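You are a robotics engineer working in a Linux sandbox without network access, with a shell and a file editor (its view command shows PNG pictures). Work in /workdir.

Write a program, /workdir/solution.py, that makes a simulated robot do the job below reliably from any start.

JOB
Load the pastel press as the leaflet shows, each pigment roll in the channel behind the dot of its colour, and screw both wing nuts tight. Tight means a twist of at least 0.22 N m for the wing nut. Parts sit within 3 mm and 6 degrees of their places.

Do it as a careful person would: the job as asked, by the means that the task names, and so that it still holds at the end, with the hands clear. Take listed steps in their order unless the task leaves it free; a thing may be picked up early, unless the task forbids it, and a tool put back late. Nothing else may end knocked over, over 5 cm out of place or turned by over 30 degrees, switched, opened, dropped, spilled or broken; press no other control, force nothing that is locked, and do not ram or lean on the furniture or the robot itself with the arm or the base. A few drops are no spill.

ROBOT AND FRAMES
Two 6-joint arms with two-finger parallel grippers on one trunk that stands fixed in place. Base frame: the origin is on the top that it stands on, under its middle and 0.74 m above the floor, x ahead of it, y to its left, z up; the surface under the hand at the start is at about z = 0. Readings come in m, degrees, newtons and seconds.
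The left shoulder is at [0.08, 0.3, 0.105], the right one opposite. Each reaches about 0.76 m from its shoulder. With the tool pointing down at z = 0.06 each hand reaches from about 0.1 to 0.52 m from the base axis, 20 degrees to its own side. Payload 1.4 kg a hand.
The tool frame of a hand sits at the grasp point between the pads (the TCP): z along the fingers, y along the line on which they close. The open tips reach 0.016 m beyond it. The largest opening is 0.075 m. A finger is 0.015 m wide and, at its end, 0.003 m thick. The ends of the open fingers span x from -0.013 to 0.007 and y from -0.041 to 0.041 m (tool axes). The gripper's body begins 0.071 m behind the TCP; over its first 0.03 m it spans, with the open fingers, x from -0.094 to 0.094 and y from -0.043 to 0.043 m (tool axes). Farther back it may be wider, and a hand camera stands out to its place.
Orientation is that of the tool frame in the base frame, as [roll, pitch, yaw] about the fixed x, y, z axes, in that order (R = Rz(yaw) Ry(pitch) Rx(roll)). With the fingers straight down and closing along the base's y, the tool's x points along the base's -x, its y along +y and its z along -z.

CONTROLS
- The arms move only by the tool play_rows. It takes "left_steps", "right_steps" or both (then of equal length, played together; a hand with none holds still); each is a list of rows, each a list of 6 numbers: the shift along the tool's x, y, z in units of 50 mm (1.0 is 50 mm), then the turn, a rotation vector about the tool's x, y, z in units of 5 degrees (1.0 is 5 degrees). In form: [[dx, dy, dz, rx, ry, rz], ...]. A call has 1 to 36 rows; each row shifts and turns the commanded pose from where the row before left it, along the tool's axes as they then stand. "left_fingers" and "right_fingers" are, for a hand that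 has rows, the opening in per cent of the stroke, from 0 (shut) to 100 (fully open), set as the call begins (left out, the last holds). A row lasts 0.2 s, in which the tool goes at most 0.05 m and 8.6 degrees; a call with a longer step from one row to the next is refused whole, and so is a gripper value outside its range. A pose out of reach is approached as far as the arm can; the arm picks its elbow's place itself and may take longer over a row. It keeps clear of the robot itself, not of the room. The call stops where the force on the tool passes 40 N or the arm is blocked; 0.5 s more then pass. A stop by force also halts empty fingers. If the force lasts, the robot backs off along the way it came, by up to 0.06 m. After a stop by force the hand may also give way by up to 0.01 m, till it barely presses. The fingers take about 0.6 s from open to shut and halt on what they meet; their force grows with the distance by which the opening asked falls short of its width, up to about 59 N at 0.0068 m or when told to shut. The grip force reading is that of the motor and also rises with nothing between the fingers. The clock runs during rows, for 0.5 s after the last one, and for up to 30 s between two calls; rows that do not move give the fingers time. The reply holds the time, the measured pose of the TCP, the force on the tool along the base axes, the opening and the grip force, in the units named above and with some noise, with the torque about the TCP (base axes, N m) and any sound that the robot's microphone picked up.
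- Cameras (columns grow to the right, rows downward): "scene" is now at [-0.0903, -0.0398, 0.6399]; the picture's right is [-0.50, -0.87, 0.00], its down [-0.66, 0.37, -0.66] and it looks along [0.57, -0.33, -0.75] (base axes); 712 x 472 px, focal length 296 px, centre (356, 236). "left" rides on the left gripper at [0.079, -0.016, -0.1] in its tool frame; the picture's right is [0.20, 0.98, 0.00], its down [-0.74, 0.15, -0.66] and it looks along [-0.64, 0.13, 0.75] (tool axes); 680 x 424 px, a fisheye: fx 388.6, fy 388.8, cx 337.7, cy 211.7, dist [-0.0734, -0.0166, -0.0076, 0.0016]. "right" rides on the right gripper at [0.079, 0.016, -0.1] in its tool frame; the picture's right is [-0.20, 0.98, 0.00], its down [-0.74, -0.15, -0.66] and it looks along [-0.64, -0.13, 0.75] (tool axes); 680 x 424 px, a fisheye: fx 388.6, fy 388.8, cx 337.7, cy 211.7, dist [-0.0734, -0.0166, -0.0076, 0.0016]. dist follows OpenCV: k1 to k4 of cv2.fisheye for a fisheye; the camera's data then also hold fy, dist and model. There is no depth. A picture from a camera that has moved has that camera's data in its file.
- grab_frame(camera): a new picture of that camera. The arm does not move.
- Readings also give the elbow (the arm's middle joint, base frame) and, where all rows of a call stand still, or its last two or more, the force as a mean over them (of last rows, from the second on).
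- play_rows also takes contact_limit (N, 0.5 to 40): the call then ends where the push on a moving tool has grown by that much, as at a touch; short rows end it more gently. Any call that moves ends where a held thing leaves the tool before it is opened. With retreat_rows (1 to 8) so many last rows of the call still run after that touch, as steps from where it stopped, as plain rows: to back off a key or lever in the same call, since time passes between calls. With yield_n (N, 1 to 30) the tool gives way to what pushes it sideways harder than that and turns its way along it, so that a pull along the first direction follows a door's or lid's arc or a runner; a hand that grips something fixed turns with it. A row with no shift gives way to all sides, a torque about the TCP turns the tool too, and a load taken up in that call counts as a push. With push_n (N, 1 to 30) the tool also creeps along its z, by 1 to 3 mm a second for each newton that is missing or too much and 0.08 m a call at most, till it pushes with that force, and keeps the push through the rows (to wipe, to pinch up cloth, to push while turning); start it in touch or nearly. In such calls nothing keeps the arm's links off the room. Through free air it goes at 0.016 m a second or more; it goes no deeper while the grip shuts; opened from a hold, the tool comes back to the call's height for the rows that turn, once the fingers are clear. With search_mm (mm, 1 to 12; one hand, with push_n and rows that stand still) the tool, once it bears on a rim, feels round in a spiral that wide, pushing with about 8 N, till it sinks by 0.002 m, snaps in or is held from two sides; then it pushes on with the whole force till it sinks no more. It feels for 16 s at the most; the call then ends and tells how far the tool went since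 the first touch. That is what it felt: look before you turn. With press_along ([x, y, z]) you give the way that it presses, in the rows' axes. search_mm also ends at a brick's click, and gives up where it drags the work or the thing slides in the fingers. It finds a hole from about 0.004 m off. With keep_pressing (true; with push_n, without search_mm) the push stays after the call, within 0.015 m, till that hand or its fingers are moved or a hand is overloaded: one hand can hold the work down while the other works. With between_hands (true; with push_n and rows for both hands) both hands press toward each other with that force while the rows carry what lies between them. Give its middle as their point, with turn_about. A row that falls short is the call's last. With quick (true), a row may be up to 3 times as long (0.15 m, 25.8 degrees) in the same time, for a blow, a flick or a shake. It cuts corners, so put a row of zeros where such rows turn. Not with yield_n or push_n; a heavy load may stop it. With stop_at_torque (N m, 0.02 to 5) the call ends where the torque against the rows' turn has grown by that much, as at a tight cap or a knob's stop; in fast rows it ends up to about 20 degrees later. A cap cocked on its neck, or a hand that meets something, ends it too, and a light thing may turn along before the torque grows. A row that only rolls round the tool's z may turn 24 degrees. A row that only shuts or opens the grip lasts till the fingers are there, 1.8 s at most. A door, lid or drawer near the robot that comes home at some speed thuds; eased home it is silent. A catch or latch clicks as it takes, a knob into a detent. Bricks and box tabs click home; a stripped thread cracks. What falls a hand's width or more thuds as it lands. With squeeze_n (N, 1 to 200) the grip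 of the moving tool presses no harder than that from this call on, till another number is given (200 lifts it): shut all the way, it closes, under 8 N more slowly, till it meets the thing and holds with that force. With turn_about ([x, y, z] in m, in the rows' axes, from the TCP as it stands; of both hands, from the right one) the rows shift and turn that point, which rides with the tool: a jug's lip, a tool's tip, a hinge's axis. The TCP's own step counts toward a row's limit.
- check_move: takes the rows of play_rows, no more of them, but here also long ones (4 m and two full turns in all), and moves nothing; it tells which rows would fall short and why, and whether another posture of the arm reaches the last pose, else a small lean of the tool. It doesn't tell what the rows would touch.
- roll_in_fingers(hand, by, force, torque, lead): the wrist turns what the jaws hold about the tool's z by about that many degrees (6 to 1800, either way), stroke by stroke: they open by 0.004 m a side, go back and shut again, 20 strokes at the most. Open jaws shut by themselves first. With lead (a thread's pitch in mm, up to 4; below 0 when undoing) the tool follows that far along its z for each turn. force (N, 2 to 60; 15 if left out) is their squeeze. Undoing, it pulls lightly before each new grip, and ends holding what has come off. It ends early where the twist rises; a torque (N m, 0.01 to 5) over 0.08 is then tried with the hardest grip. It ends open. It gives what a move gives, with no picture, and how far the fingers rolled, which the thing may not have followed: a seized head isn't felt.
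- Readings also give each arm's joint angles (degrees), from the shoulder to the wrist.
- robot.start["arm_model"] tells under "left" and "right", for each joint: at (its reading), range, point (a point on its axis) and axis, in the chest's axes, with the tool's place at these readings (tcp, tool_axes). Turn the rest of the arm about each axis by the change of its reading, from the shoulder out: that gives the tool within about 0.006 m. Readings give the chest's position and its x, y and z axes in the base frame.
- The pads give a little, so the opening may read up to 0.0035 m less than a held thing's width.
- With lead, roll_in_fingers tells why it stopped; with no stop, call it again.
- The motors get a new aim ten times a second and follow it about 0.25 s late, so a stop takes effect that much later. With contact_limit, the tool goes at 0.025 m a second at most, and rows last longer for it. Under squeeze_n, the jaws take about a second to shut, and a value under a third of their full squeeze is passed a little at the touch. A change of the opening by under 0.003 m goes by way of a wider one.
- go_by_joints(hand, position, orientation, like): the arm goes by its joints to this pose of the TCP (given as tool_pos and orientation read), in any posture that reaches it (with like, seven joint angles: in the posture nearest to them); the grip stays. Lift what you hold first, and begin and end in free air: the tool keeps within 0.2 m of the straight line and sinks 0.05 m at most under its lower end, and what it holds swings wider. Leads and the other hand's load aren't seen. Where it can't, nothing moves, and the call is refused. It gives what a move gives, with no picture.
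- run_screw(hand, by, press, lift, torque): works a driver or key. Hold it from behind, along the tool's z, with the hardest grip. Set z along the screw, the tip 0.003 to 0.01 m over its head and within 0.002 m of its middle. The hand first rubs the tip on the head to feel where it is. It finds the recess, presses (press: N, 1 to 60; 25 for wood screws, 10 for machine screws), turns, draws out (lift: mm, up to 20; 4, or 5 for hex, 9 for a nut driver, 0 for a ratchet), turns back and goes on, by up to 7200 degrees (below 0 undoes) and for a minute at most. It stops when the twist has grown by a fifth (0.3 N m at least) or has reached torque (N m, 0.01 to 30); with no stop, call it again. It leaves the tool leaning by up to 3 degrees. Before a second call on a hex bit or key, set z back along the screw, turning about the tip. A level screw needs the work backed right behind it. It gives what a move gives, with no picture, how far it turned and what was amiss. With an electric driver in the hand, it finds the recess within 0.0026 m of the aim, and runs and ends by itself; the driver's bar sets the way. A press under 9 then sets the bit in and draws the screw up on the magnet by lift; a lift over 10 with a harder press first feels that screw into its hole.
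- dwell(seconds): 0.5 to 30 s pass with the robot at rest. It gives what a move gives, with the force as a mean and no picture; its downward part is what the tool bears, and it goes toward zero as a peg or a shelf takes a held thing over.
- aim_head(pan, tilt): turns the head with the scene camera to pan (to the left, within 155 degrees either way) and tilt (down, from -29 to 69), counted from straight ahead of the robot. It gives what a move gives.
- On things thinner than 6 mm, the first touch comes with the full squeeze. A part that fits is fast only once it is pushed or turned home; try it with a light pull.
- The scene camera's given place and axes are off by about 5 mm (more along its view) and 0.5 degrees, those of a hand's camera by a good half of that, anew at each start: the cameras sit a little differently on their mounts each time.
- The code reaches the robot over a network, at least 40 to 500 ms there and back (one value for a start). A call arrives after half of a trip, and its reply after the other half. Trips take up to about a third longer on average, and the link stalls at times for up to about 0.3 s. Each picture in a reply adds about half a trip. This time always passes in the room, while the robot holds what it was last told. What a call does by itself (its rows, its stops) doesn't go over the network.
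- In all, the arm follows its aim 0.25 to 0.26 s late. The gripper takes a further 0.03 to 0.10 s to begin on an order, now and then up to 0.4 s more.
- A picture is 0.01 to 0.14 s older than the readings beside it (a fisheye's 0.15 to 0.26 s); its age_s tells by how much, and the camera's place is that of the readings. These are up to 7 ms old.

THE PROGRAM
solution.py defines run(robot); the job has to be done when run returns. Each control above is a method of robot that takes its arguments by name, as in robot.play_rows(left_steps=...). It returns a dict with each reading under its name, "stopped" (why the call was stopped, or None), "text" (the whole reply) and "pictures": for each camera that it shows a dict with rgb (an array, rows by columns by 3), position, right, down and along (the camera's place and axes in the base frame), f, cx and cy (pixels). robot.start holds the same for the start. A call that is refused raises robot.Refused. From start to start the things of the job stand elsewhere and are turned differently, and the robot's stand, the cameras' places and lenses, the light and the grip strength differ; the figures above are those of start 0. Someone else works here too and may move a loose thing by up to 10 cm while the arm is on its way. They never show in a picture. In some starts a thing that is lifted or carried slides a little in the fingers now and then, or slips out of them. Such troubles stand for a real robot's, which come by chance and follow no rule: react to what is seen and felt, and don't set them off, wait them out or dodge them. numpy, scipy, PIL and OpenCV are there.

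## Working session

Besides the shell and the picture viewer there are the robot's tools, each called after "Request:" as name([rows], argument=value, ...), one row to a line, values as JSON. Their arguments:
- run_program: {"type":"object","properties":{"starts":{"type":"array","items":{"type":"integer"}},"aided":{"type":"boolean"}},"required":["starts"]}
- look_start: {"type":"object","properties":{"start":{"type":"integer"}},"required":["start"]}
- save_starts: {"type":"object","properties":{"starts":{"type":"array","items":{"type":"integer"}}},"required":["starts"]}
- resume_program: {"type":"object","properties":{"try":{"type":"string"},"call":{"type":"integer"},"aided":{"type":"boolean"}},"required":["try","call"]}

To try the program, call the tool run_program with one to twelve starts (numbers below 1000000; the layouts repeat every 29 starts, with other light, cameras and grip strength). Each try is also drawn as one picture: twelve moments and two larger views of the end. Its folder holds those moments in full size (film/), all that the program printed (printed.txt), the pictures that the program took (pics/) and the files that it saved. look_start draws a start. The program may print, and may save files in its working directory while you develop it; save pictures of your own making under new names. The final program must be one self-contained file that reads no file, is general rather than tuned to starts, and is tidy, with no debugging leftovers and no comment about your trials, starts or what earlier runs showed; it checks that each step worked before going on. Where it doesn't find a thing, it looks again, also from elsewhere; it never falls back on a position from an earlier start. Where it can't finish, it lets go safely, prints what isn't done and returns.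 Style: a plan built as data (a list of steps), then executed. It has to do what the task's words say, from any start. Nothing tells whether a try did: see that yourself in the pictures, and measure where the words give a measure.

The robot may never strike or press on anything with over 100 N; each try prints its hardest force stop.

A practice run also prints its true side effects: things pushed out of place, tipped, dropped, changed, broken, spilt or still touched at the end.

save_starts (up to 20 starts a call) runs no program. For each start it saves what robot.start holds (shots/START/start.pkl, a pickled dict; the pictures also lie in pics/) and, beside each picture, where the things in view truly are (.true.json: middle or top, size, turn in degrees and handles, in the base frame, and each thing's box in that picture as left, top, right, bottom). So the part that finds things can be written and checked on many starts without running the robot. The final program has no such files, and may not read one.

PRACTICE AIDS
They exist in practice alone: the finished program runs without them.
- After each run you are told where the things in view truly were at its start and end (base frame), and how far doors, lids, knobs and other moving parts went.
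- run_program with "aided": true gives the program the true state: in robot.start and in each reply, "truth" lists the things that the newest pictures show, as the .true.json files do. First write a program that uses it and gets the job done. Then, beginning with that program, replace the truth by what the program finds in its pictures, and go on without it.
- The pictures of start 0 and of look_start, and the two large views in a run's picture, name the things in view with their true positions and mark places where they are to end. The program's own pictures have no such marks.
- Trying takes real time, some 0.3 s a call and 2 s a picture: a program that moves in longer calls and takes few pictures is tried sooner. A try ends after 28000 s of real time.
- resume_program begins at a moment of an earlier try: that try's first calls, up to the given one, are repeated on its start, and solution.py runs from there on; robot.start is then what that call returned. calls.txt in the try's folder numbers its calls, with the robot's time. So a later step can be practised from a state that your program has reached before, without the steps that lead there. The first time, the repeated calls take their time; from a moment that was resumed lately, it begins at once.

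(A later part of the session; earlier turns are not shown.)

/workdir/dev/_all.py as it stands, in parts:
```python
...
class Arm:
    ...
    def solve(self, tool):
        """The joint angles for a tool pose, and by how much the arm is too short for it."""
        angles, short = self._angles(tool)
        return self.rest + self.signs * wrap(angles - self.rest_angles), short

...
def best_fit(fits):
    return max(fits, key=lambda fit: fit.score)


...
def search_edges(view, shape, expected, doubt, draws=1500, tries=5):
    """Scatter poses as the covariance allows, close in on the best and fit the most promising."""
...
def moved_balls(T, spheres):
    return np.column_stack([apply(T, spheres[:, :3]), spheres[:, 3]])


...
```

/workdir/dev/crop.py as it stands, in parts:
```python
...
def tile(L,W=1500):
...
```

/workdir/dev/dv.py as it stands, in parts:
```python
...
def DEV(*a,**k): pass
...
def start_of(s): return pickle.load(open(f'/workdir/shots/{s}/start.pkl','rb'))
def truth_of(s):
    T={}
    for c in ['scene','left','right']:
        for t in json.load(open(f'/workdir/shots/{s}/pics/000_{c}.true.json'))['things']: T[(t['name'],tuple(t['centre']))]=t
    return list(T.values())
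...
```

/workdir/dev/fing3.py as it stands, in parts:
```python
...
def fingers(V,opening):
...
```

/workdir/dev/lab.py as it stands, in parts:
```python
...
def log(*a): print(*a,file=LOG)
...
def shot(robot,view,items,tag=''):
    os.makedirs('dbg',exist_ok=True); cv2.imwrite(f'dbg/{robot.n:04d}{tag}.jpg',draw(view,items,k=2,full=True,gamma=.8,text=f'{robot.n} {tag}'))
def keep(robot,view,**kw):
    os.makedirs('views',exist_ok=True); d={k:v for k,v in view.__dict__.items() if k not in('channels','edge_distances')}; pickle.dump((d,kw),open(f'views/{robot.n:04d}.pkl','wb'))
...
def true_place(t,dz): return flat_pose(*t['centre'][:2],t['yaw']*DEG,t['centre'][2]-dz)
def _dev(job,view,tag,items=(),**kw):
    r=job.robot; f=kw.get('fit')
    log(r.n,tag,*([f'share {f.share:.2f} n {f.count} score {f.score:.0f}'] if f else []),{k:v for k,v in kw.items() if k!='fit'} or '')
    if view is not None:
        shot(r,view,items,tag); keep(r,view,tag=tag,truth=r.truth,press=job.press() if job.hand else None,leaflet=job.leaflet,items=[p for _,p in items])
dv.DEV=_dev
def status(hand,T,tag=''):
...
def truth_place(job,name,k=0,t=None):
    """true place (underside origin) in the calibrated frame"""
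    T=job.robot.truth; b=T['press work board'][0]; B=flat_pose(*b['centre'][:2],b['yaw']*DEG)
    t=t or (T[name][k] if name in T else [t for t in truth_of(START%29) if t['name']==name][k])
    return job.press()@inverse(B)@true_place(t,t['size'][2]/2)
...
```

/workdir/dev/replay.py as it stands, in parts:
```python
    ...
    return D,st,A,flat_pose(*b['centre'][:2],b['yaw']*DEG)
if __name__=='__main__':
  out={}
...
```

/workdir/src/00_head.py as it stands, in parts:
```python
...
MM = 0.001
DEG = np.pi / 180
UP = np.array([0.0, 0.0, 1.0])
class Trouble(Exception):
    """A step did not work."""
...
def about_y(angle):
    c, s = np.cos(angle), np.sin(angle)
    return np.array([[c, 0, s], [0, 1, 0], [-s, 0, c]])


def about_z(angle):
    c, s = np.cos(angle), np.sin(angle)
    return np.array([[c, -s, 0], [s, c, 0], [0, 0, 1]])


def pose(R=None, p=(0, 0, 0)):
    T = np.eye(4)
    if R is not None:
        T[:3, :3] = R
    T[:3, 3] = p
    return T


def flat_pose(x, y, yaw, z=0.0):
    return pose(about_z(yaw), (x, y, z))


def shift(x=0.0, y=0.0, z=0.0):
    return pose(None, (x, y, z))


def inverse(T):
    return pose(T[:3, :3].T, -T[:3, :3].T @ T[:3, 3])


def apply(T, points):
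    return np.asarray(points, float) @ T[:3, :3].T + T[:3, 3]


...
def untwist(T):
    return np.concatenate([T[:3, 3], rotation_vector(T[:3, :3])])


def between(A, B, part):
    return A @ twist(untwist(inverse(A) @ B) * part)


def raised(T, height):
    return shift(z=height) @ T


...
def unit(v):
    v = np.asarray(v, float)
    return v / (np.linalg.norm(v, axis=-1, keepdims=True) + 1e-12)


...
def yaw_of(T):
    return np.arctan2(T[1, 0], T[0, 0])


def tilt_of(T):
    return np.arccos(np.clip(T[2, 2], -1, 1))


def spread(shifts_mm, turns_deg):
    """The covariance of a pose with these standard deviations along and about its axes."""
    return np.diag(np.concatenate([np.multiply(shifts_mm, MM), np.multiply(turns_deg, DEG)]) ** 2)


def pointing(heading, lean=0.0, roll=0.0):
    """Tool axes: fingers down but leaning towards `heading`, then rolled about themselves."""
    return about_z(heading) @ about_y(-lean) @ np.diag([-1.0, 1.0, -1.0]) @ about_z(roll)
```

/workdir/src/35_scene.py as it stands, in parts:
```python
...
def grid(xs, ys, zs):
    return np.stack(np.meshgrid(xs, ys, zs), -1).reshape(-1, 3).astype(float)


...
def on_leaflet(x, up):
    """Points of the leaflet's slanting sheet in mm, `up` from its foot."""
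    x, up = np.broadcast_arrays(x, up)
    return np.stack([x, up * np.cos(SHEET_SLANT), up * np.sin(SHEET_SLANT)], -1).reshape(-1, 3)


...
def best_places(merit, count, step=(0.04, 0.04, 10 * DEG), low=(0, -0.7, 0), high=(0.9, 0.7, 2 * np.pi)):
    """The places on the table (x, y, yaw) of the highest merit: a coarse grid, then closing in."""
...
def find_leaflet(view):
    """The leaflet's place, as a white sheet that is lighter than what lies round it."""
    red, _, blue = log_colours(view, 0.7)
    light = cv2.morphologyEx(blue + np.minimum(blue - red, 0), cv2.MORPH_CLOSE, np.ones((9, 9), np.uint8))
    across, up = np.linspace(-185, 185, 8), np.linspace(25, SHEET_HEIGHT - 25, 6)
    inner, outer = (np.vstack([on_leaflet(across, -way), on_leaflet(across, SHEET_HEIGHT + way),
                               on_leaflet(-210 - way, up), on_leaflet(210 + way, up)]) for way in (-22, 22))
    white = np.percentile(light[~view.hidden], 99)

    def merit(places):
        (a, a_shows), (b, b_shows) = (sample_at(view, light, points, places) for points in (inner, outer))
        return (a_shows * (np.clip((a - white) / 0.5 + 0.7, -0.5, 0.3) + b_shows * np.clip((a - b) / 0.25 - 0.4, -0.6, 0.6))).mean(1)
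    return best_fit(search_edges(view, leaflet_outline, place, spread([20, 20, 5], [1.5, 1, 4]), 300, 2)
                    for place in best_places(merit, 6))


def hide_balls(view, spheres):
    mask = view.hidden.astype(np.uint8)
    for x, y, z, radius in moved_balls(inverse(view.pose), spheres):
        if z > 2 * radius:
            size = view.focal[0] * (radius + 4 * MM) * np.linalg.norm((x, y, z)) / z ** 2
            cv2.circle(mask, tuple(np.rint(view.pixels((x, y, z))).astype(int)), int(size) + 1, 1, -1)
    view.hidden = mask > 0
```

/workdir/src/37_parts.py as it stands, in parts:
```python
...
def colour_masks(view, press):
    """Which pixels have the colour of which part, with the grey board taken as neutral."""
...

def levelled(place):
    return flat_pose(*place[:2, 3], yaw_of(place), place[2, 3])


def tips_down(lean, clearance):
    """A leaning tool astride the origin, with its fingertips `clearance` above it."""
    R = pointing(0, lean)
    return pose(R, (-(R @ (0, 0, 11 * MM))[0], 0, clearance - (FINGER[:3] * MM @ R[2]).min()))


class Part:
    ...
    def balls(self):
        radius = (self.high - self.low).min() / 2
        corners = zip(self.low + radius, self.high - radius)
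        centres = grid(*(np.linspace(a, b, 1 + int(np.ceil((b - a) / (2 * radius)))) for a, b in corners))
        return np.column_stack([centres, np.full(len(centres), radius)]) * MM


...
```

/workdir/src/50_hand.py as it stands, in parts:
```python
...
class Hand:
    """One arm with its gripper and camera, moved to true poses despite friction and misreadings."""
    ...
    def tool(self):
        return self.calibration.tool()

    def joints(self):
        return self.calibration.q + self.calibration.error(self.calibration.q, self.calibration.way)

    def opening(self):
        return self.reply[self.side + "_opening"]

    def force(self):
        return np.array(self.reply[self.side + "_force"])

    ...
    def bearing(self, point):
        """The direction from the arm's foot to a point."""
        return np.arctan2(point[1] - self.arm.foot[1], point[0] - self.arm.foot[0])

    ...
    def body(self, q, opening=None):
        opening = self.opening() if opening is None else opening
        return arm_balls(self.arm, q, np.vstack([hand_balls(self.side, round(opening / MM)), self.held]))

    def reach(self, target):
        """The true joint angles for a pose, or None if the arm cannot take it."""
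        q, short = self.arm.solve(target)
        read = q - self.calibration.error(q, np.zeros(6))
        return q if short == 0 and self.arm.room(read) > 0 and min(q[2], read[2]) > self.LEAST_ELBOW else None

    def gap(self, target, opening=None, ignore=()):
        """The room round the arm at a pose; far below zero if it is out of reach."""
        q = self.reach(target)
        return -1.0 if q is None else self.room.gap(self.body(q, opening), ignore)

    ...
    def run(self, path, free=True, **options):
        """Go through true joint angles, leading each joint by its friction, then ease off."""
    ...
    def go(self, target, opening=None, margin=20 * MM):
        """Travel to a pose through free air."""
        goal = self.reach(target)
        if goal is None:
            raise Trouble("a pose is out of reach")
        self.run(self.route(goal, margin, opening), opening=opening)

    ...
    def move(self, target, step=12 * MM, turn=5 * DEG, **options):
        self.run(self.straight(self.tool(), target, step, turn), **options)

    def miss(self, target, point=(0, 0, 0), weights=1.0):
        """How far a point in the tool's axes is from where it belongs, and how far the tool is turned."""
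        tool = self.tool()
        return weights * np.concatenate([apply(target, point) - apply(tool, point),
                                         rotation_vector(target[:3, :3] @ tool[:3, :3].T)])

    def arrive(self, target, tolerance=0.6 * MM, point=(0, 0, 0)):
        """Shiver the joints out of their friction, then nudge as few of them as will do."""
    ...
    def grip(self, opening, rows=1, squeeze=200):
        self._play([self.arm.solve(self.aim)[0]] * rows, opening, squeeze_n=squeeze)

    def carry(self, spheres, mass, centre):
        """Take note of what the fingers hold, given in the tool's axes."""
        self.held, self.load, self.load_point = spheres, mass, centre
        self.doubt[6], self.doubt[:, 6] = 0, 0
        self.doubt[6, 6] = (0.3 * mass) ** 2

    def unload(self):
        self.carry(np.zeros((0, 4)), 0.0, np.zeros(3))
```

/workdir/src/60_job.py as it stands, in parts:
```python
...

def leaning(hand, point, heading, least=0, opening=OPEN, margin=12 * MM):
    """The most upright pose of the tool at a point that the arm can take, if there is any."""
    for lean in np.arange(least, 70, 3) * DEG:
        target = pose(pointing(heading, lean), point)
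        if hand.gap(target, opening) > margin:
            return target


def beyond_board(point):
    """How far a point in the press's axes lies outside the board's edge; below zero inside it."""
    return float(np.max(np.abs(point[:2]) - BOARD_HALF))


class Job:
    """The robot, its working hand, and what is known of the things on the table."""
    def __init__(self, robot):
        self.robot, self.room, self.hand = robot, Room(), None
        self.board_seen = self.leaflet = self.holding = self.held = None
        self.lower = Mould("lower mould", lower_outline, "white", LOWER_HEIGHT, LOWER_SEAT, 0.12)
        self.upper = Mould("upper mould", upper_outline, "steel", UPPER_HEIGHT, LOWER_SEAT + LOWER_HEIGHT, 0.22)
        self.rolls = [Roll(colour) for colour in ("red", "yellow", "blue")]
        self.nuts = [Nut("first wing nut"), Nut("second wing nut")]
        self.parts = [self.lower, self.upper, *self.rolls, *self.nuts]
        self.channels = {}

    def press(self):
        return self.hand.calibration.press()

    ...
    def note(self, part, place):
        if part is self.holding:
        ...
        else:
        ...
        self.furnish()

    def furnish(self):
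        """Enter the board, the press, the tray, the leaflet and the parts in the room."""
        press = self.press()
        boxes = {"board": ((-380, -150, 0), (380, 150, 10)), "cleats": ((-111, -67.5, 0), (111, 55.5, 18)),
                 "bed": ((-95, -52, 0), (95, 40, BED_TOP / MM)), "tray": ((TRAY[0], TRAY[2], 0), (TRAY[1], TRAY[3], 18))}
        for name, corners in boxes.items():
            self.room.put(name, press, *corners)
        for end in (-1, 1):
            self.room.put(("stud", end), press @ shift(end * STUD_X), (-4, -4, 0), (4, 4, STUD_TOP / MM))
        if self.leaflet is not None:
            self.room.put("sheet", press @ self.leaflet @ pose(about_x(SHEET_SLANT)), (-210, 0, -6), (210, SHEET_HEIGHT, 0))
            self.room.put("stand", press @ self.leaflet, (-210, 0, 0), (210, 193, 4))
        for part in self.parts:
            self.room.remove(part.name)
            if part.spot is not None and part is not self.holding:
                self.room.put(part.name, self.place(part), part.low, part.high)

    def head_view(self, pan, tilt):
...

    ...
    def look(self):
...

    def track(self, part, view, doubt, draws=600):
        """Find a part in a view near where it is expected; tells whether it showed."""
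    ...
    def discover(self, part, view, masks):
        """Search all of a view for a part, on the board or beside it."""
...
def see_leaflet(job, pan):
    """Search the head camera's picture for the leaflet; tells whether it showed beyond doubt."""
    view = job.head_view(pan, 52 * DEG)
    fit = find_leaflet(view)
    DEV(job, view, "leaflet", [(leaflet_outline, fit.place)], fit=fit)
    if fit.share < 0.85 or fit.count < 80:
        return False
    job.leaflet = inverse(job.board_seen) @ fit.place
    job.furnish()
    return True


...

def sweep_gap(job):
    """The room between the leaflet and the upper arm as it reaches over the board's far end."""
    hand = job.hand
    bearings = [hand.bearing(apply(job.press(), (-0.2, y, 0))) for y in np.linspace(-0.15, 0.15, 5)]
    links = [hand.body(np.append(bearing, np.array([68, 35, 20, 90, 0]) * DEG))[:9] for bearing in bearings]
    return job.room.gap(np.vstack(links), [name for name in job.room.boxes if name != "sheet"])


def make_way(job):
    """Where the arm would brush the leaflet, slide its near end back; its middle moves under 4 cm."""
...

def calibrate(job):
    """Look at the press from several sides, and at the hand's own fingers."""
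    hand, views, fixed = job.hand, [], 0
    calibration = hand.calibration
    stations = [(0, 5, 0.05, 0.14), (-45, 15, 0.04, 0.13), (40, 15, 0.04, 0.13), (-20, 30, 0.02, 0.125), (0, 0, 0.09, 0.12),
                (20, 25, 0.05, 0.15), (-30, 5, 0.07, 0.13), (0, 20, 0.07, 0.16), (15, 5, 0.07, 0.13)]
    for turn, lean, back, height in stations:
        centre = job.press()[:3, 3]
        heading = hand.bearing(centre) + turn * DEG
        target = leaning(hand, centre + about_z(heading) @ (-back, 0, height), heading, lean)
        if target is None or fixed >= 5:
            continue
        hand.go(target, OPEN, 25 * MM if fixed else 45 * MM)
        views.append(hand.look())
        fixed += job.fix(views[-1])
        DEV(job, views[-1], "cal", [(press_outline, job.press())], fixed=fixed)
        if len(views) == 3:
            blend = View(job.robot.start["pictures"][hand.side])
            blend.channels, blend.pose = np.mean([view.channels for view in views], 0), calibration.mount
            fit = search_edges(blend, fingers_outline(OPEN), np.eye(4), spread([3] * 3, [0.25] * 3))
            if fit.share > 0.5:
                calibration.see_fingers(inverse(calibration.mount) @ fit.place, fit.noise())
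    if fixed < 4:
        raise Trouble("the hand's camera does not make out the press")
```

View /workdir/v/a.png

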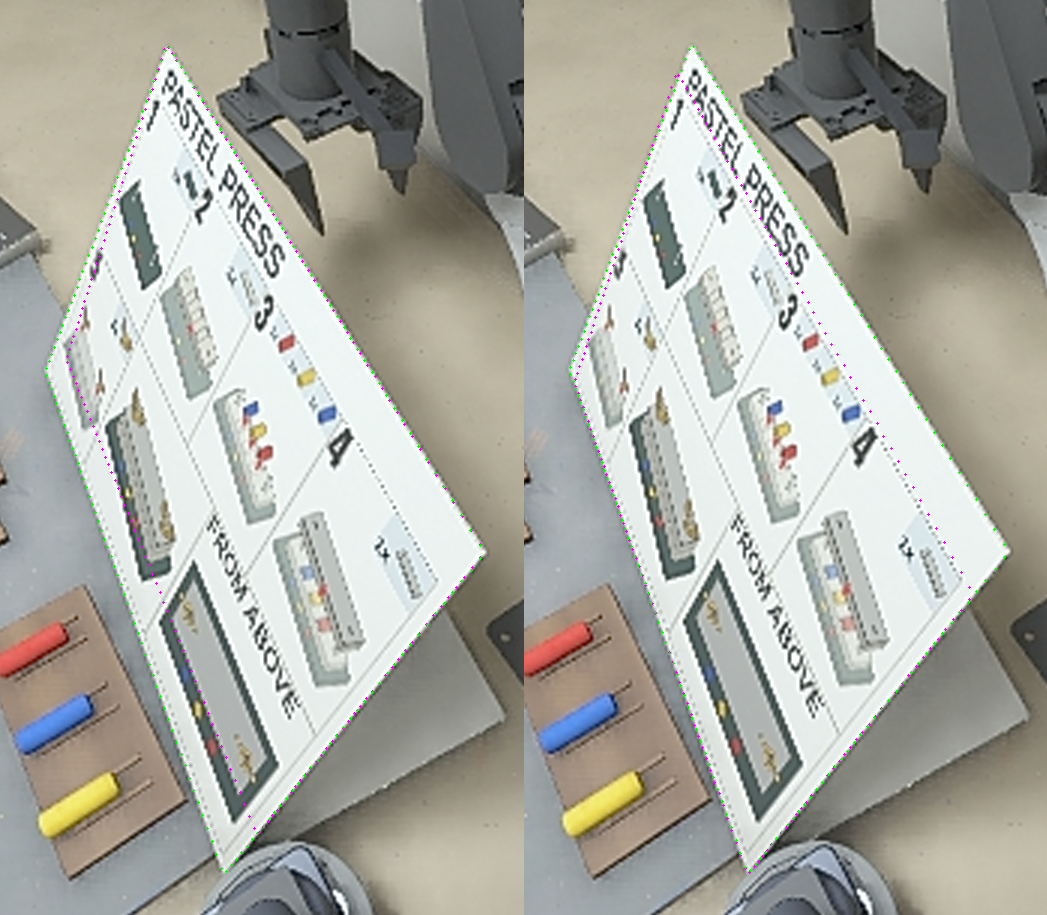

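```bash
cd /workdir; python - <<'EOF'
p='src/35_scene.py'; s=open(p).read()
old=s[s.index('    return best_fit(search_edges(view, leaflet_outline'):s.index('def hide_balls')]
new='''    level = best_fit(search_edges(view, leaflet_outline, place, spread([20, 20, 5], [1.5, 1, 4]), 300, 2)
                     for place in best_places(merit, 6))
    tilted = search_edges(view, leaflet_outline, levelled(level.place), spread([12, 12, 10], [4, 2, 2]), 3000, 8)
    return tilted if tilted.share > level.share + 0.1 else level


'''
s=s.replace(old,new); open(p,'w').write(s)
p='src/37_parts.py'; s=open(p).read()
lev='''def levelled(place):
    return flat_pose(*place[:2, 3], yaw_of(place), place[2, 3])


'''
s=s.replace(lev,''); open(p,'w').write(s)
p='src/00_head.py'; s=open(p).read()
s=s.replace('def spread(',lev+'def spread('); open(p,'w').write(s)

p='src/60_job.py'; s=open(p).read()
old=s[s.index('def sweep_gap'):s.index('def calibrate')]
new='''def make_way(job, targets):
    """Where the arm would brush the leaflet at these poses, slide the leaflet's near end back a little."""
    hand, middle = job.hand, np.array([0, 0.0965, 0])
    links = np.vstack([hand.body(hand.arm.solve(target)[0]) for target in targets])

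    def clear():
        return job.room.gap(links, [name for name in job.room.boxes if name not in LEAFLET]) > 10 * MM

    def moved():
        return np.linalg.norm(apply(job.leaflet, middle) - apply(job.first_leaflet, middle))
    if clear() or moved() > LEAFLET_PLAY:
        return False
    sheet = job.press() @ job.leaflet
    back, near = yaw_of(sheet) + np.pi / 2, np.sign(apply(inverse(sheet), (*hand.arm.foot, 0))[0])
    options = []
    for x, lean, roll in grid((190, 170, 140, 110), (15, 30), (-90, 90)):
        R = pointing(back, lean * DEG, roll * DEG)
        touch = pose(R, apply(sheet, on_leaflet(near * x, 65)[0] * MM) - R @ (0, 0, 0.016))
        line = [shift(*about_z(back) @ (depth * MM, 0, 0)) @ touch for depth in (-35, 15, 25, 35, 45, 55, 65, 75)]
        room = min(hand.gap(line[0], 0), *(hand.gap(target, 0, LEAFLET) for target in line[:5]))
        options.append((min(room, 15 * MM) + x * 1e-5, len(options), line))
    room, _, line = max(options)
    DEV(job, None, "push", options=[round(o[0] / MM) for o in options])
    if room < 5 * MM:
        return False
    hand.go(line[0], 0, 25 * MM)
    for target in line[1:]:
        if clear() or moved() > LEAFLET_PLAY or hand.gap(target, 0, LEAFLET) < 3 * MM:
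            break
        hand.move(target, 5 * MM, free=False)
        view = job.head_view(np.arctan2(sheet[1, 3], sheet[0, 3]), 52 * DEG)
        fit = search_edges(view, leaflet_outline, job.board_seen @ job.leaflet, spread([6, 9, 1], [0.3, 0.3, 2]))
        job.leaflet = inverse(job.board_seen) @ fit.place
        job.furnish()
        DEV(job, view, "pushed", [(leaflet_outline, fit.place)], fit=fit, gap=job.room.gap(links, [name for name in job.room.boxes if name not in LEAFLET]), moved=moved())
    hand.move(line[0], free=False)
    return True


'''
s=s.replace(old,new)
s=s.replace('''    if fit.share < 0.85 or fit.count < 80:
        return False
    job.leaflet = inverse(job.board_seen) @ fit.place
    job.furnish()
    return True
''','''    if fit.share < 0.85 or fit.count < 55:
        return False
    job.leaflet = job.first_leaflet = inverse(job.board_seen) @ fit.place
    job.furnish()
    return True
''')
s=s.replace('self.board_seen = self.leaflet = self.holding = self.held = None','self.board_seen = self.leaflet = self.first_leaflet = self.holding = self.held = None')
s=s.replace('''def leaning(''','''LEAFLET = ("sheet", "stand")
LEAFLET_PLAY = 30 * MM   # the leaflet is pushed no more once its middle has moved this far


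def leaning(''',1)
open(p,'w').write(s)
EOF
cat > src/65_parts.py <<'EOF'


# ------------------------------------------------------------------- finding and picking parts

def look_at(job, point, distance, turn=0.0):
    """Bring the hand's camera to see a point just clear of the fingertips, from as near as it can."""
    hand, seat = job.hand, job.hand.calibration.seat()
    ray = about_y(10 * DEG) @ unit(-seat[:3, 3])
    for further, swing, lean in sorted(grid(np.arange(8) * 0.03, (0, -20, 20), (10, 0, 20, 30, 40)),
                                       key=lambda row: row[0] * 400 + abs(row[1]) + abs(row[2] - 10) / 2):
        R = pointing(hand.bearing(point) + turn + swing * DEG, lean * DEG)
        target = pose(R, point - R @ (seat[:3, 3] + (distance + further) * ray))
        if hand.gap(target, OPEN) > 18 * MM:
            hand.go(target, OPEN)
            return job.look()


def survey(job, turn=0.0):
    """Look over the bench, stretch by stretch, till no part is missing."""
    stretches = [(-230, -20), (260, -15), (-130, -130), (-280, 70), (-330, -100), (120, 20), (290, -70), (-60, 100),
                 (100, -140), (350, 70), (-400, 0), (-200, -190), (0, 0), (400, -80), (230, 140)]
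    for x, y in stretches:
        missing = [part for part in job.parts if part.spot is None]
        if not missing:
            return
        view = look_at(job, apply(job.press(), (x * MM, y * MM, 0.02)), 0.27, turn)
        if view is not None:
            masks = colour_masks(view, job.press())
            DEV(job, view, "survey")
            for part in missing:
                job.discover(part, view, masks)


def locate(job, part):
    """Look for a part from close by where it was last seen; if it is not there, look everywhere."""
    for turn in np.array([0, 25, -25, 12]) * DEG:
        if part.spot is None:
            survey(job, turn)
        if part.spot is None:
            continue
        view = look_at(job, apply(job.place(part), part.middle), 0.21, turn)
        if view is not None and job.track(part, view, part.LYING):
            return
        job.note(part, None)
        if view is not None:
            job.discover(part, view, colour_masks(view, job.press()))
    raise Trouble(f"the {part.name} does not show")


def close_in(job, part, target, heights, opening):
    """Come down over a part by stages, measuring it anew at each; `target` gives the pose for its place."""
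    hand, doubt = job.hand, part.LYING
    for height in heights:
        hand.go(raised(target(job.place(part)), height), opening, 15 * MM)
        before = job.place(part)
        if not job.track(part, job.look(), doubt) or np.linalg.norm((job.place(part) - before)[:3, 3]) > 20 * MM:
            raise Trouble(f"the {part.name} is not where it was seen")
        doubt = part.LYING / 6


def pick(job, part, target, heights):
    """Grip a part at the pose that `target` gives for its place, and lift it."""
    hand = job.hand
    close_in(job, part, target, heights, part.OPENING)
    grasp = target(job.place(part))
    hand.move(raised(grasp, 3 * MM), 5 * MM)
    hand.arrive(grasp, 0.8 * MM)
    DEV(job, None, "at " + part.name, miss=hand.miss(grasp))
    hand.grip(0, 6, part.SQUEEZE)
    if abs(hand.opening() - part.WIDTH) > 3.5 * MM:
        raise Trouble(f"the fingers did not close on the {part.name}")
    held = inverse(hand.tool()) @ job.place(part)
    job.hold(part, shift(y=-apply(held, part.middle)[1]) @ held)
    hand.move(raised(hand.tool(), 30 * MM), 8 * MM)
    check_hold(job, hand.look())


def check_hold(job, view):
    """Measure how the held part sits in the fingers."""
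    part = job.holding
    if abs(job.hand.opening() - part.WIDTH) > 3.5 * MM:
        raise Trouble(f"the {part.name} has left the fingers")
    if not job.track(part, view, part.HELD, 300) and not job.track(part, view, 12 * part.HELD, 2000):
        raise Trouble(f"the {part.name} does not sit in the fingers as it should")
    job.hold(part, job.held)


def let_go(job, opening, lift=35 * MM):
    """Take the load off the arm, open the fingers and rise."""
    hand = job.hand
    job.release()
    hand.run([hand.joints()], free=False)
    hand.grip(opening, 3)
    hand.move(raised(hand.tool(), lift), 8 * MM)


EOF
cat > src/70_moulds.py <<'EOF'
# -------------------------------------------------------------------------------------- moulds

HOOK = np.array([4.4, 0, 13.4]) * MM    # the point of the shut fingers that goes into a mould's hole
HOOK_FORCE = 3.5                        # N


def facing_out(hand, place):
    """A part's place, turned end for end if that makes its x axis point away from the arm's foot."""
    return place @ flat_pose(0, 0, np.pi * (np.cos(yaw_of(place) - hand.bearing(place[:3, 3])) < 0))


def mould_grasps(job, mould):
    """The tool poses, in the mould's axes, with which the arm can set it on the studs; the best first."""
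    hand, grasps = job.hand, []
    seat = facing_out(hand, raised(job.press(), mould.seat))
    for along, lean in grid((-30, -15, 0), np.arange(5, 50, 5), 0)[:, :2]:
        grasp = shift(along * MM) @ tips_down(lean * DEG, 3.5 * MM)
        if all(hand.gap(raised(seat, rise) @ grasp, OPEN, LEAFLET + (mould.name,)) > 0
               for rise in (0, STUD_TOP + 18 * MM - mould.seat)):
            grasps.append((abs(lean - 27) + abs(along + 15) / 3, len(grasps), grasp))
    return [grasp for _, _, grasp in sorted(grasps)]


def grasp_for(job, mould, place, grasps, ignore=LEAFLET):
    """The first of the grasps that the arm can take, and lift from, with the mould at that place."""
    hand, place = job.hand, facing_out(job.hand, place)
    for grasp in grasps:
        further = shift(*about_z(hand.bearing(place[:3, 3])) @ (6 * MM, 0, 45 * MM))
        if hand.reach(further @ place @ grasp) is not None and hand.gap(place @ grasp, OPEN, ignore + (mould.name,)) > 0:
            return grasp


def hook_axes(job, mould, hole, near=None):
    """How to hold the tool with its tip in a hole: (turn from the bearing, lean, roll), or None."""
    options = grid((0, -15, 15), np.arange(35, 66, 5), (0, -25, 25, -45, 45)) * DEG
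    costs = np.abs(options - (np.array([0, 30 * DEG, 0]) if near is None else near)) @ (1, 2, 0.6)
    for axes in options[np.argsort(costs)[:None if near is None else 6]]:
        if job.hand.gap(hook_pose(job.hand, hole + 3 * MM * UP, axes), 0, LEAFLET + (mould.name,)) > 6 * MM:
            return axes


def hook_pose(hand, point, axes):
    R = pointing(hand.bearing(point) + axes[0], *axes[1:])
    return pose(R, point - R @ HOOK)


def pulled_places(job, mould, end, direction):
    """Where the mould gets to, step by step, as the hole at one end is moved in a straight line."""
    place, step, trail = levelled(job.place(mould)), 10 * MM, 0.107
    rim = np.vstack([grid(np.linspace(-83, 83, 12), (-29, 29), 0), grid((-83, 83), (-10, 10), 0)])
    rim = np.column_stack([rim, np.zeros(len(rim))]) * MM
    on_table = place[2, 3] < 3 * MM and tilt_of(job.place(mould)) < 3 * DEG
    ignore = ("table", mould.name) + (() if on_table else ("board",))
    hole, yaw, to_press = apply(place, (end * STUD_X, 0, 0)), yaw_of(place), inverse(job.press())
    hole[2] = 5 * MM if on_table else 13 * MM
    least_gap = min(8 * MM, job.room.gap(moved_balls(flat_pose(*place[:2, 3], yaw, hole[2]), rim), ignore) - MM)
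    overhangs = [max(-15 * MM, beyond_board(apply(to_press, point)) + MM) for point in (hole, place[:3, 3])]
    for _ in range(22):
        hole, yaw = hole + about_z(direction) @ (step, 0, 0), yaw + end * np.sin(direction - yaw) * step / trail
        place = flat_pose(*hole[:2], yaw, hole[2]) @ shift(-end * STUD_X)
        if job.room.gap(moved_balls(place, rim), ignore) < least_gap:
            return
        if not on_table and any(beyond_board(apply(to_press, point)) > most for point, most in zip((hole, place[:3, 3]), overhangs)):
            return
        yield raised(place, -3 * MM - 2 * MM * on_table)


def awkwardness(hand, place):
    """How far out a mould lies, with what its lying crosswise costs in reach."""
    crosswise = abs(np.sin(yaw_of(place) - hand.bearing(place[:3, 3])))
    return np.linalg.norm(place[:2, 3] - hand.arm.foot) + 0.16 * crosswise ** 2


def plan_pull(job, mould, grasps):
    """The end to hook and the tool's poses for the shortest pull that brings the mould within grasp."""
    hand, options = job.hand, []
    for end in (-1, 1):
        top = (end * STUD_X, 0, mould.height)
        hole = apply(job.place(mould), top)
        first = hook_axes(job, mould, hole)
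        for direction in np.arange(0, 360, 15) * DEG if first is not None else ():
            axes, poses, easy = first, [hook_pose(hand, hole, first)], 0
            for place in pulled_places(job, mould, end, direction):
                point = np.append(apply(place, top)[:2], hole[2])
                axes = hook_axes(job, mould, point, axes)
                if axes is None or easy == 3:
                    break
                poses = poses + [hook_pose(hand, point, axes)]
                easy = easy + 1 if grasp_for(job, mould, place, grasps[::2]) is not None else 0
                cost = len(poses) * 0.001 + 0.002 * first[1] / DEG - 0.08 * easy + awkwardness(hand, place) * (1 if easy else 3)
                options.append((cost, len(options), end, first, poses, place))
    if not options:
        raise Trouble(f"the {mould.name} is out of the arm's reach")
    DEV(job, None, "pull plan", cost=min(options)[0], end=min(options)[2], axes=min(options)[3] / DEG, steps=len(min(options)[4]))
    return min(options)[2:]


def pull_closer(job, mould, grasps):
    """Hook a fingertip into one of the mould's holes and draw it to where it can be grasped."""
    hand = job.hand
    end, axes, poses, _ = plan_pull(job, mould, grasps)
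    make_way(job, poses[::3])

    def target(place):
        return hook_pose(hand, apply(place, (end * STUD_X, 0, mould.height)), axes)
    close_in(job, mould, target, (35 * MM, 14 * MM), 0)
    start = target(job.place(mould))
    hand.arrive(raised(start, 6 * MM), 0.8 * MM, HOOK)
    DEV(job, None, "over hole", miss=hand.miss(raised(start, 6 * MM), HOOK))
    hand.move(start, 2 * MM, free=False)
    hand.carry(np.zeros((0, 4)), -HOOK_FORCE / 9.81, HOOK)
    hand.run([hand.arm.solve(start)[0]] * 2, free=False)
    DEV(job, hand.look(), "hooked", [(mould.shape, job.place(mould))], miss=hand.miss(start, HOOK), F=hand.force())
    poses = [shift(*(start - poses[0])[:3, 3]) @ target for target in poses]
    hand.run([hand.arm.solve(between(a, b, part))[0] for a, b in zip(poses, poses[1:]) for part in (0.5, 1)], free=False)
    DEV(job, hand.look(), "pulled", miss=hand.miss(poses[-1], HOOK), F=hand.force())
    job.note(mould, _)
    hand.unload()
    hand.run([hand.joints()], free=False)
    hand.move(raised(hand.tool(), 30 * MM), 6 * MM)


def fetch_mould(job, mould):
    grasps = mould_grasps(job, mould)
    for _ in range(5):
        locate(job, mould)
        grasp = grasp_for(job, mould, job.place(mould), grasps, ())
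        if grasp is None:
            grasp = grasp_for(job, mould, job.place(mould), grasps)
        if grasp is not None:
            job.note(mould, facing_out(job.hand, job.place(mould)))
            make_way(job, [job.place(mould) @ grasp])
            return pick(job, mould, lambda place: place @ grasp, (45 * MM, 22 * MM))
        pull_closer(job, mould, grasps)
    raise Trouble(f"the {mould.name} cannot be brought within grasp")


def fit_mould(job, mould):
    """Fetch a mould and lower it over the studs."""
    hand = job.hand
    fetch_mould(job, mould)

    def at(height, aside=0.0):
        return facing_out(hand, job.press()) @ shift(0, aside, height) @ inverse(job.held)
    for aside in sorted((-55 * MM, 55 * MM), key=lambda y: -hand.gap(at(STUD_TOP + 18 * MM, y)))[:1]:
        if hand.gap(at(STUD_TOP + 18 * MM, aside)) > 8 * MM:
            hand.go(at(STUD_TOP + 18 * MM, aside), margin=15 * MM)
            check_hold(job, job.look())
    hand.go(at(STUD_TOP + 12 * MM), margin=15 * MM)
    check_hold(job, job.look())
    for attempt in range(4):
        for _ in range(3):
            hand.arrive(at(STUD_TOP + 3.5 * MM), 0.6 * MM, job.held[:3, 3])
            check_hold(job, job.look())
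            off = apply(inverse(facing_out(hand, job.press())) @ job.place(mould), grid((-STUD_X, STUD_X), 0, 0))
            DEV(job, None, "over studs", off=off / MM)
            if np.abs(off[:, :2] - ((-STUD_X, 0), (STUD_X, 0))).max() < 0.9 * MM:
                break
        hand.move(at(STUD_TOP - 14 * MM), 2 * MM, free=False)
        DEV(job, None, "threading", now=untwist(inverse(facing_out(hand, job.press())) @ job.place(mould)), F=hand.force())
        if apply(job.place(mould), grid((-STUD_X, STUD_X), 0, 0))[:, 2].max() < STUD_TOP - 6 * MM:
            break
        hand.move(at(STUD_TOP + 8 * MM), 3 * MM, free=False)
    else:
        raise Trouble(f"the {mould.name} does not go onto the studs")
    hand.move(at(mould.seat - 4 * MM), 3 * MM, free=False)
    DEV(job, None, "down", now=untwist(inverse(facing_out(hand, job.press())) @ job.place(mould)), F=hand.force())
    let_go(job, OPEN, 45 * MM)
    job.note(mould, raised(job.press(), mould.seat))
    if not job.track(mould, job.look(), spread([2, 2, 4], [2, 2, 2])):
        raise Trouble(f"the {mould.name} does not show in the press")
    DEV(job, None, "seated", spot=untwist(mould.spot))
    job.note(mould, raised(job.press(), mould.seat))
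    mould.fitted = True


EOF
python - <<'EOF'
p='/workdir/src/60_job.py'; s=open(p).read()
s=s.replace('''    def furnish(self):''','''    def hold(self, part, held):
        """Take note that the fingers hold a part, which has this pose in the tool's axes."""
        if part is not self.holding:
            self.hand.carry(part.mass, apply(held, part.middle))
        self.holding, self.held, self.hand.held = part, held, moved_balls(held, part.balls())
        self.furnish()

    def release(self):
        part, place = self.holding, self.holding and self.place(self.holding)
        self.holding, self.hand.held = None, np.zeros((0, 4))
        self.hand.carry(0.0)
        if part:
            self.note(part, place)

    def furnish(self):''')
open(p,'w').write(s)
p='/workdir/src/50_hand.py'; s=open(p).read()
old=s[s.index('    def carry('):]
new='''    def carry(self, mass, centre=(0, 0, 0)):
        """Lead the arm for a weight at a point in the tool's axes; a negative one makes it press down."""
        self.load, self.load_point = mass, centre
        self.doubt[6], self.doubt[:, 6] = 0, 0
        self.doubt[6, 6] = (0.3 * mass) ** 2


'''
s=s.replace(old,new); open(p,'w').write(s)
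p='/workdir/src/70_moulds.py'; s=open(p).read()
s=s.replace('hand.carry(np.zeros((0, 4)), -HOOK','hand.carry(-HOOK').replace('hand.unload()','hand.carry(0.0)'); open(p,'w').write(s)
p='/workdir/dev/lab.py'; s=open(p).read()
old=s[s.index('def _dev('):s.index('dv.DEV=_dev')]
new='''NAMES={'lower mould':'lower mould','upper mould':'steel-backed upper mould','red roll':'red pigment roll','blue roll':'blue pigment roll','yellow roll':'yellow pigment roll','first wing nut':'wing nut','second wing nut':'wing nut'}
def _dev(job,view,tag,items=(),**kw):
    r=job.robot; f=kw.pop('fit',None); part=kw.pop('part',None)
    for k in ('by','miss','now','spot'):
        if k in kw: kw[k]=np.r_[kw[k][:3]/MM,kw[k][3:]/DEG]
    if part is not None and 'press work board' in r.truth and NAMES[part.name] in r.truth:
        b=r.truth['press work board'][0]; C=job.press()@inverse(flat_pose(*b['centre'][:2],b['yaw']*DEG)); c=apply(f.place,part.middle)
        kw['true']=min([(apply(C,t['centre'])-c)/MM for t in r.truth[NAMES[part.name]]],key=np.linalg.norm)
    log(r.n,tag,*([f'share {f.share:.2f} n {f.count}'] if f else []),*[f'{k}='+(np.array2string(np.asarray(v,float),precision=1 if k in('by','miss','now','spot','true','F','off') else 3,separator=' ').replace('\\n','') if not isinstance(v,str) else v) for k,v in kw.items()])
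    if view is not None:
        shot(r,view,items,tag.replace(' ','_')); keep(r,view,tag=tag,truth=r.truth,press=job.press() if job.hand else None,leaflet=job.leaflet,items=[p for _,p in items])
'''
s=s.replace(old,new); s=s.replace("k=2,full=True,gamma=.8,text=f'{robot.n} {tag}'))","k=2,full=True,gamma=.8),[1,80])"); open(p,'w').write(s)
EOF
cd dev; cat > plan.py <<'EOF'
from lab import *
def mock(s):
    st=start_of(s); T=truth_of(s); b=[t for t in T if t['name']=='press work board']
    b=b[0] if b else dict(centre=[.45,-.257,.011],yaw=135)
    class R: start=st; n=0; truth={}
    job=Job(R); press=flat_pose(*b['centre'][:2],b['yaw']*DEG); job.hand=Hand(R,'left' if press[1,3]>0 else 'right',job.room,press)
    k=0
    for t in T:
        P=flat_pose(*t['centre'][:2],t['yaw']*DEG,t['centre'][2])
        if t['name']=='leaflet': job.leaflet=job.first_leaflet=inverse(press)@flat_pose(*t['centre'][:2],t['yaw']*DEG)@shift(0,-.0965)
        for p in job.parts:
            if NAMES[p.name]==t['name'] and p.spot is None: p.spot=inverse(press)@P@shift(*-p.middle); break
    job.furnish(); return job
if __name__=='__main__':
  dv.DEV=lambda *a,**k:None
  ims=[]
  for s in eval(sys.argv[1]):
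    job=mock(s); hand=job.hand; foot=hand.arm.foot; im=np.full((380,380,3),255,np.uint8); k=620; c=apply(job.press(),(-.15,0,0))
    def px(p): return (int(190-(p[1]-c[1])*k),int(190-(p[0]-c[0])*k))
    def box(P,a,b,col,w=1): cv2.polylines(im,[np.array([px(p) for p in apply(P,[(-a,-b,0),(a,-b,0),(a,b,0),(-a,b,0)])])],True,col,w,cv2.LINE_AA)
    for r in (.5,.6,.7): cv2.circle(im,px(foot),int(r*k),(200,200,200),1)
    box(job.press(),.38,.15,(0,0,0)); box(job.press()@shift(0,-.006),.111,.061,(0,0,0)); line=f'{s:2d}'
    for m,col in ((job.lower,(0,160,0)),(job.upper,(160,0,160))):
        t0=time.time(); G=mould_grasps(job,m); box(job.place(m),.083,.029,col,2); line+=f' | {m.name[:5]} {len(G)} grasps:'
        for n in range(4):
            g=grasp_for(job,m,job.place(m),G)
            if g is not None: line+=f" grasp lean {np.arccos(-g[2,2])/DEG:.0f} sheet {hand.gap(facing_out(hand,job.place(m))@g,OPEN,[x for x in job.room.boxes if x not in LEAFLET])/MM:.0f}"; break
            try: end,axes,poses,place=plan_pull(job,m,G)
            except Trouble as e: line+=' '+str(e); break
            line+=f' pull {len(poses)-1}cm {(axes/DEG).round().astype(int)} sheet {min(hand.gap(p,0,[x for x in job.room.boxes if x not in LEAFLET]) for p in poses)/MM:.0f}'; job.note(m,place); box(place,.083,.029,col); cv2.arrowedLine(im,px(apply(poses[0],HOOK)),px(apply(poses[-1],HOOK)),(0,0,255),1,cv2.LINE_AA)
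        line+=f' ({time.time()-t0:.0f}s)'; job.note(m,raised(job.press(),m.seat))
    print(line,flush=True); cv2.putText(im,str(s),(5,20),0,.7,(0,0,0),2); ims.append(im)
  cv2.imwrite(sys.argv[2],tile(ims,1900))
EOF
(python plan.py 'range(15)' /workdir/v/a.png > /tmp/p1 2>&1 &  python plan.py 'range(15,29)' /workdir/v/b.png >/tmp/p2 2>&1; wait); cat /tmp/p1 /tmp/p2
```

```text
 0 | lower 23 grasps: pull 19cm [ 0 55 25] sheet 23 grasp lean 35 sheet 36 (1s) | upper 23 grasps: pull 16cm [ 0 35  0] sheet -0 grasp lean 40 sheet -14 (1s)
 1 | lower 27 grasps: pull 16cm [ 0 50  0] sheet 30 grasp lean 35 sheet 29 (1s) | upper 27 grasps: grasp lean 30 sheet 9 (0s)
 2 | lower 27 grasps: pull 18cm [ 0 55 45] sheet 31 grasp lean 35 sheet 30 (1s) | upper 27 grasps: grasp lean 25 sheet 48 (0s)
 3 | lower 27 grasps: pull 6cm [ 0 35  0] sheet 9 grasp lean 35 sheet 14 (1s) | upper 27 grasps: grasp lean 45 sheet -11 (0s)
 4 | lower 27 grasps: pull 6cm [ 0 35  0] sheet -19 grasp lean 30 sheet -18 (2s) | upper 27 grasps: grasp lean 25 sheet 38 (0s)
 5 | lower 27 grasps: pull 13cm [ 0 50  0] sheet -17 grasp lean 40 sheet -18 (1s) | upper 27 grasps: grasp lean 35 sheet -37 (0s)
 6 | lower 27 grasps: pull 17cm [ 0 55 45] sheet 41 grasp lean 40 sheet 42 (1s) | upper 27 grasps: grasp lean 25 sheet 37 (0s)
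 7 | lower 27 grasps: pull 4cm [ 0 35  0] sheet 44 grasp lean 25 sheet 41 (0s) | upper 27 grasps: grasp lean 45 sheet -26 (0s)
 8 | lower 27 grasps: grasp lean 30 sheet 72 (0s) | upper 27 grasps: grasp lean 30 sheet 30 (0s)
 9 | lower 14 grasps: pull 5cm [ 0 35  0] sheet 302 grasp lean 35 sheet 252 (0s) | upper 14 grasps: pull 1cm [  0  50 -45] sheet 145 pull 1cm [  0  50 -45] sheet 145 pull 1cm [  0  50 -45] sheet 145 pull 1cm [  0  50 -45] sheet 145 (1s)
10 | lower 27 grasps: pull 16cm [ 0 50  0] sheet 18 grasp lean 40 sheet 16 (1s) | upper 27 grasps: pull 7cm [ 0 35  0] sheet 11 grasp lean 35 sheet 9 (2s)
11 | lower 14 grasps: pull 5cm [ 0 40  0] sheet 324 grasp lean 45 sheet 321 (1s) | upper 14 grasps: the upper mould is out of the arm's reach (0s)
12 | lower 27 grasps: pull 10cm [ 0 45  0] sheet -1 grasp lean 35 sheet 7 (2s) | upper 27 grasps: grasp lean 25 sheet 32 (0s)
13 | lower 23 grasps: pull 8cm [ 0 35  0] sheet 17 grasp lean 35 sheet 5 (1s) | upper 23 grasps: pull 19cm [ 0 65 45] sheet -28 grasp lean 35 sheet -3 (1s)
14 | lower 23 grasps: pull 22cm [ 0 60 45] sheet -9 grasp lean 40 sheet -10 (2s) | upper 23 grasps: grasp lean 30 sheet 25 (0s)
15 | lower 23 grasps: pull 22cm [ 0 60 45] sheet -21 grasp lean 40 sheet 11 (2s) | upper 23 grasps: pull 10cm [ 0 40  0] sheet -37 grasp lean 35 sheet -41 (2s)
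16 | lower 25 grasps: the lower mould is out of the arm's reach (0s) | upper 25 grasps: pull 11cm [-15  45   0] sheet 206 grasp lean 40 sheet 234 (2s)
17 | lower 27 grasps: grasp lean 25 sheet 18 (0s) | upper 27 grasps: pull 9cm [ 0 45  0] sheet -9 grasp lean 40 sheet -9 (1s)
18 | lower 23 grasps: pull 17cm [ 0 50 25] sheet 52 grasp lean 40 sheet 40 (0s) | upper 23 grasps: pull 11cm [ 0 40  0] sheet 27 grasp lean 35 sheet 41 (1s)
19 | lower 25 grasps: pull 6cm [ 0 40  0] sheet 257 grasp lean 40 sheet 267 (1s) | upper 25 grasps: pull 11cm [ 0 50  0] sheet 46 grasp lean 40 sheet 10 (1s)
20 | lower 27 grasps: pull 16cm [ 0 55 45] sheet -6 grasp lean 40 sheet 17 (1s) | upper 27 grasps: grasp lean 25 sheet -13 (0s)
21 | lower 27 grasps: pull 11cm [ 0 45  0] sheet 32 grasp lean 35 sheet 29 (2s) | upper 27 grasps: pull 5cm [ 0 35  0] sheet 37 grasp lean 30 sheet 38 (1s)
22 | lower 27 grasps: grasp lean 35 sheet 8 (0s) | upper 27 grasps: grasp lean 30 sheet -37 (0s)
23 | lower 27 grasps: pull 8cm [ 0 40  0] sheet 52 grasp lean 35 sheet 60 (1s) | upper 27 grasps: grasp lean 25 sheet 44 (0s)
24 | lower 14 grasps: grasp lean 40 sheet 266 (0s) | upper 14 grasps: pull 1cm [-15  50  45] sheet 130 pull 2cm [-15  50  45] sheet 128 pull 1cm [ 0 50 45] sheet 135 pull 2cm [  0  50 -45] sheet 150 (1s)
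25 | lower 25 grasps: pull 5cm [ 0 40  0] sheet 297 grasp lean 45 sheet 275 (1s) | upper 25 grasps: pull 17cm [  0  50 -25] sheet 81 grasp lean 45 sheet 172 (1s)
26 | lower 27 grasps: pull 18cm [ 0 60 45] sheet 12 grasp lean 40 sheet 13 (1s) | upper 27 grasps: pull 6cm [ 0 35  0] sheet 9 grasp lean 35 sheet 7 (2s)
27 | lower 23 grasps: grasp lean 45 sheet 5 (0s) | upper 23 grasps: grasp lean 40 sheet 59 (0s)
28 | lower 25 grasps: grasp lean 40 sheet 272 (0s) | upper 25 grasps: pull 10cm [15 45  0] sheet 102 grasp lean 45 sheet 56 (1s)
```

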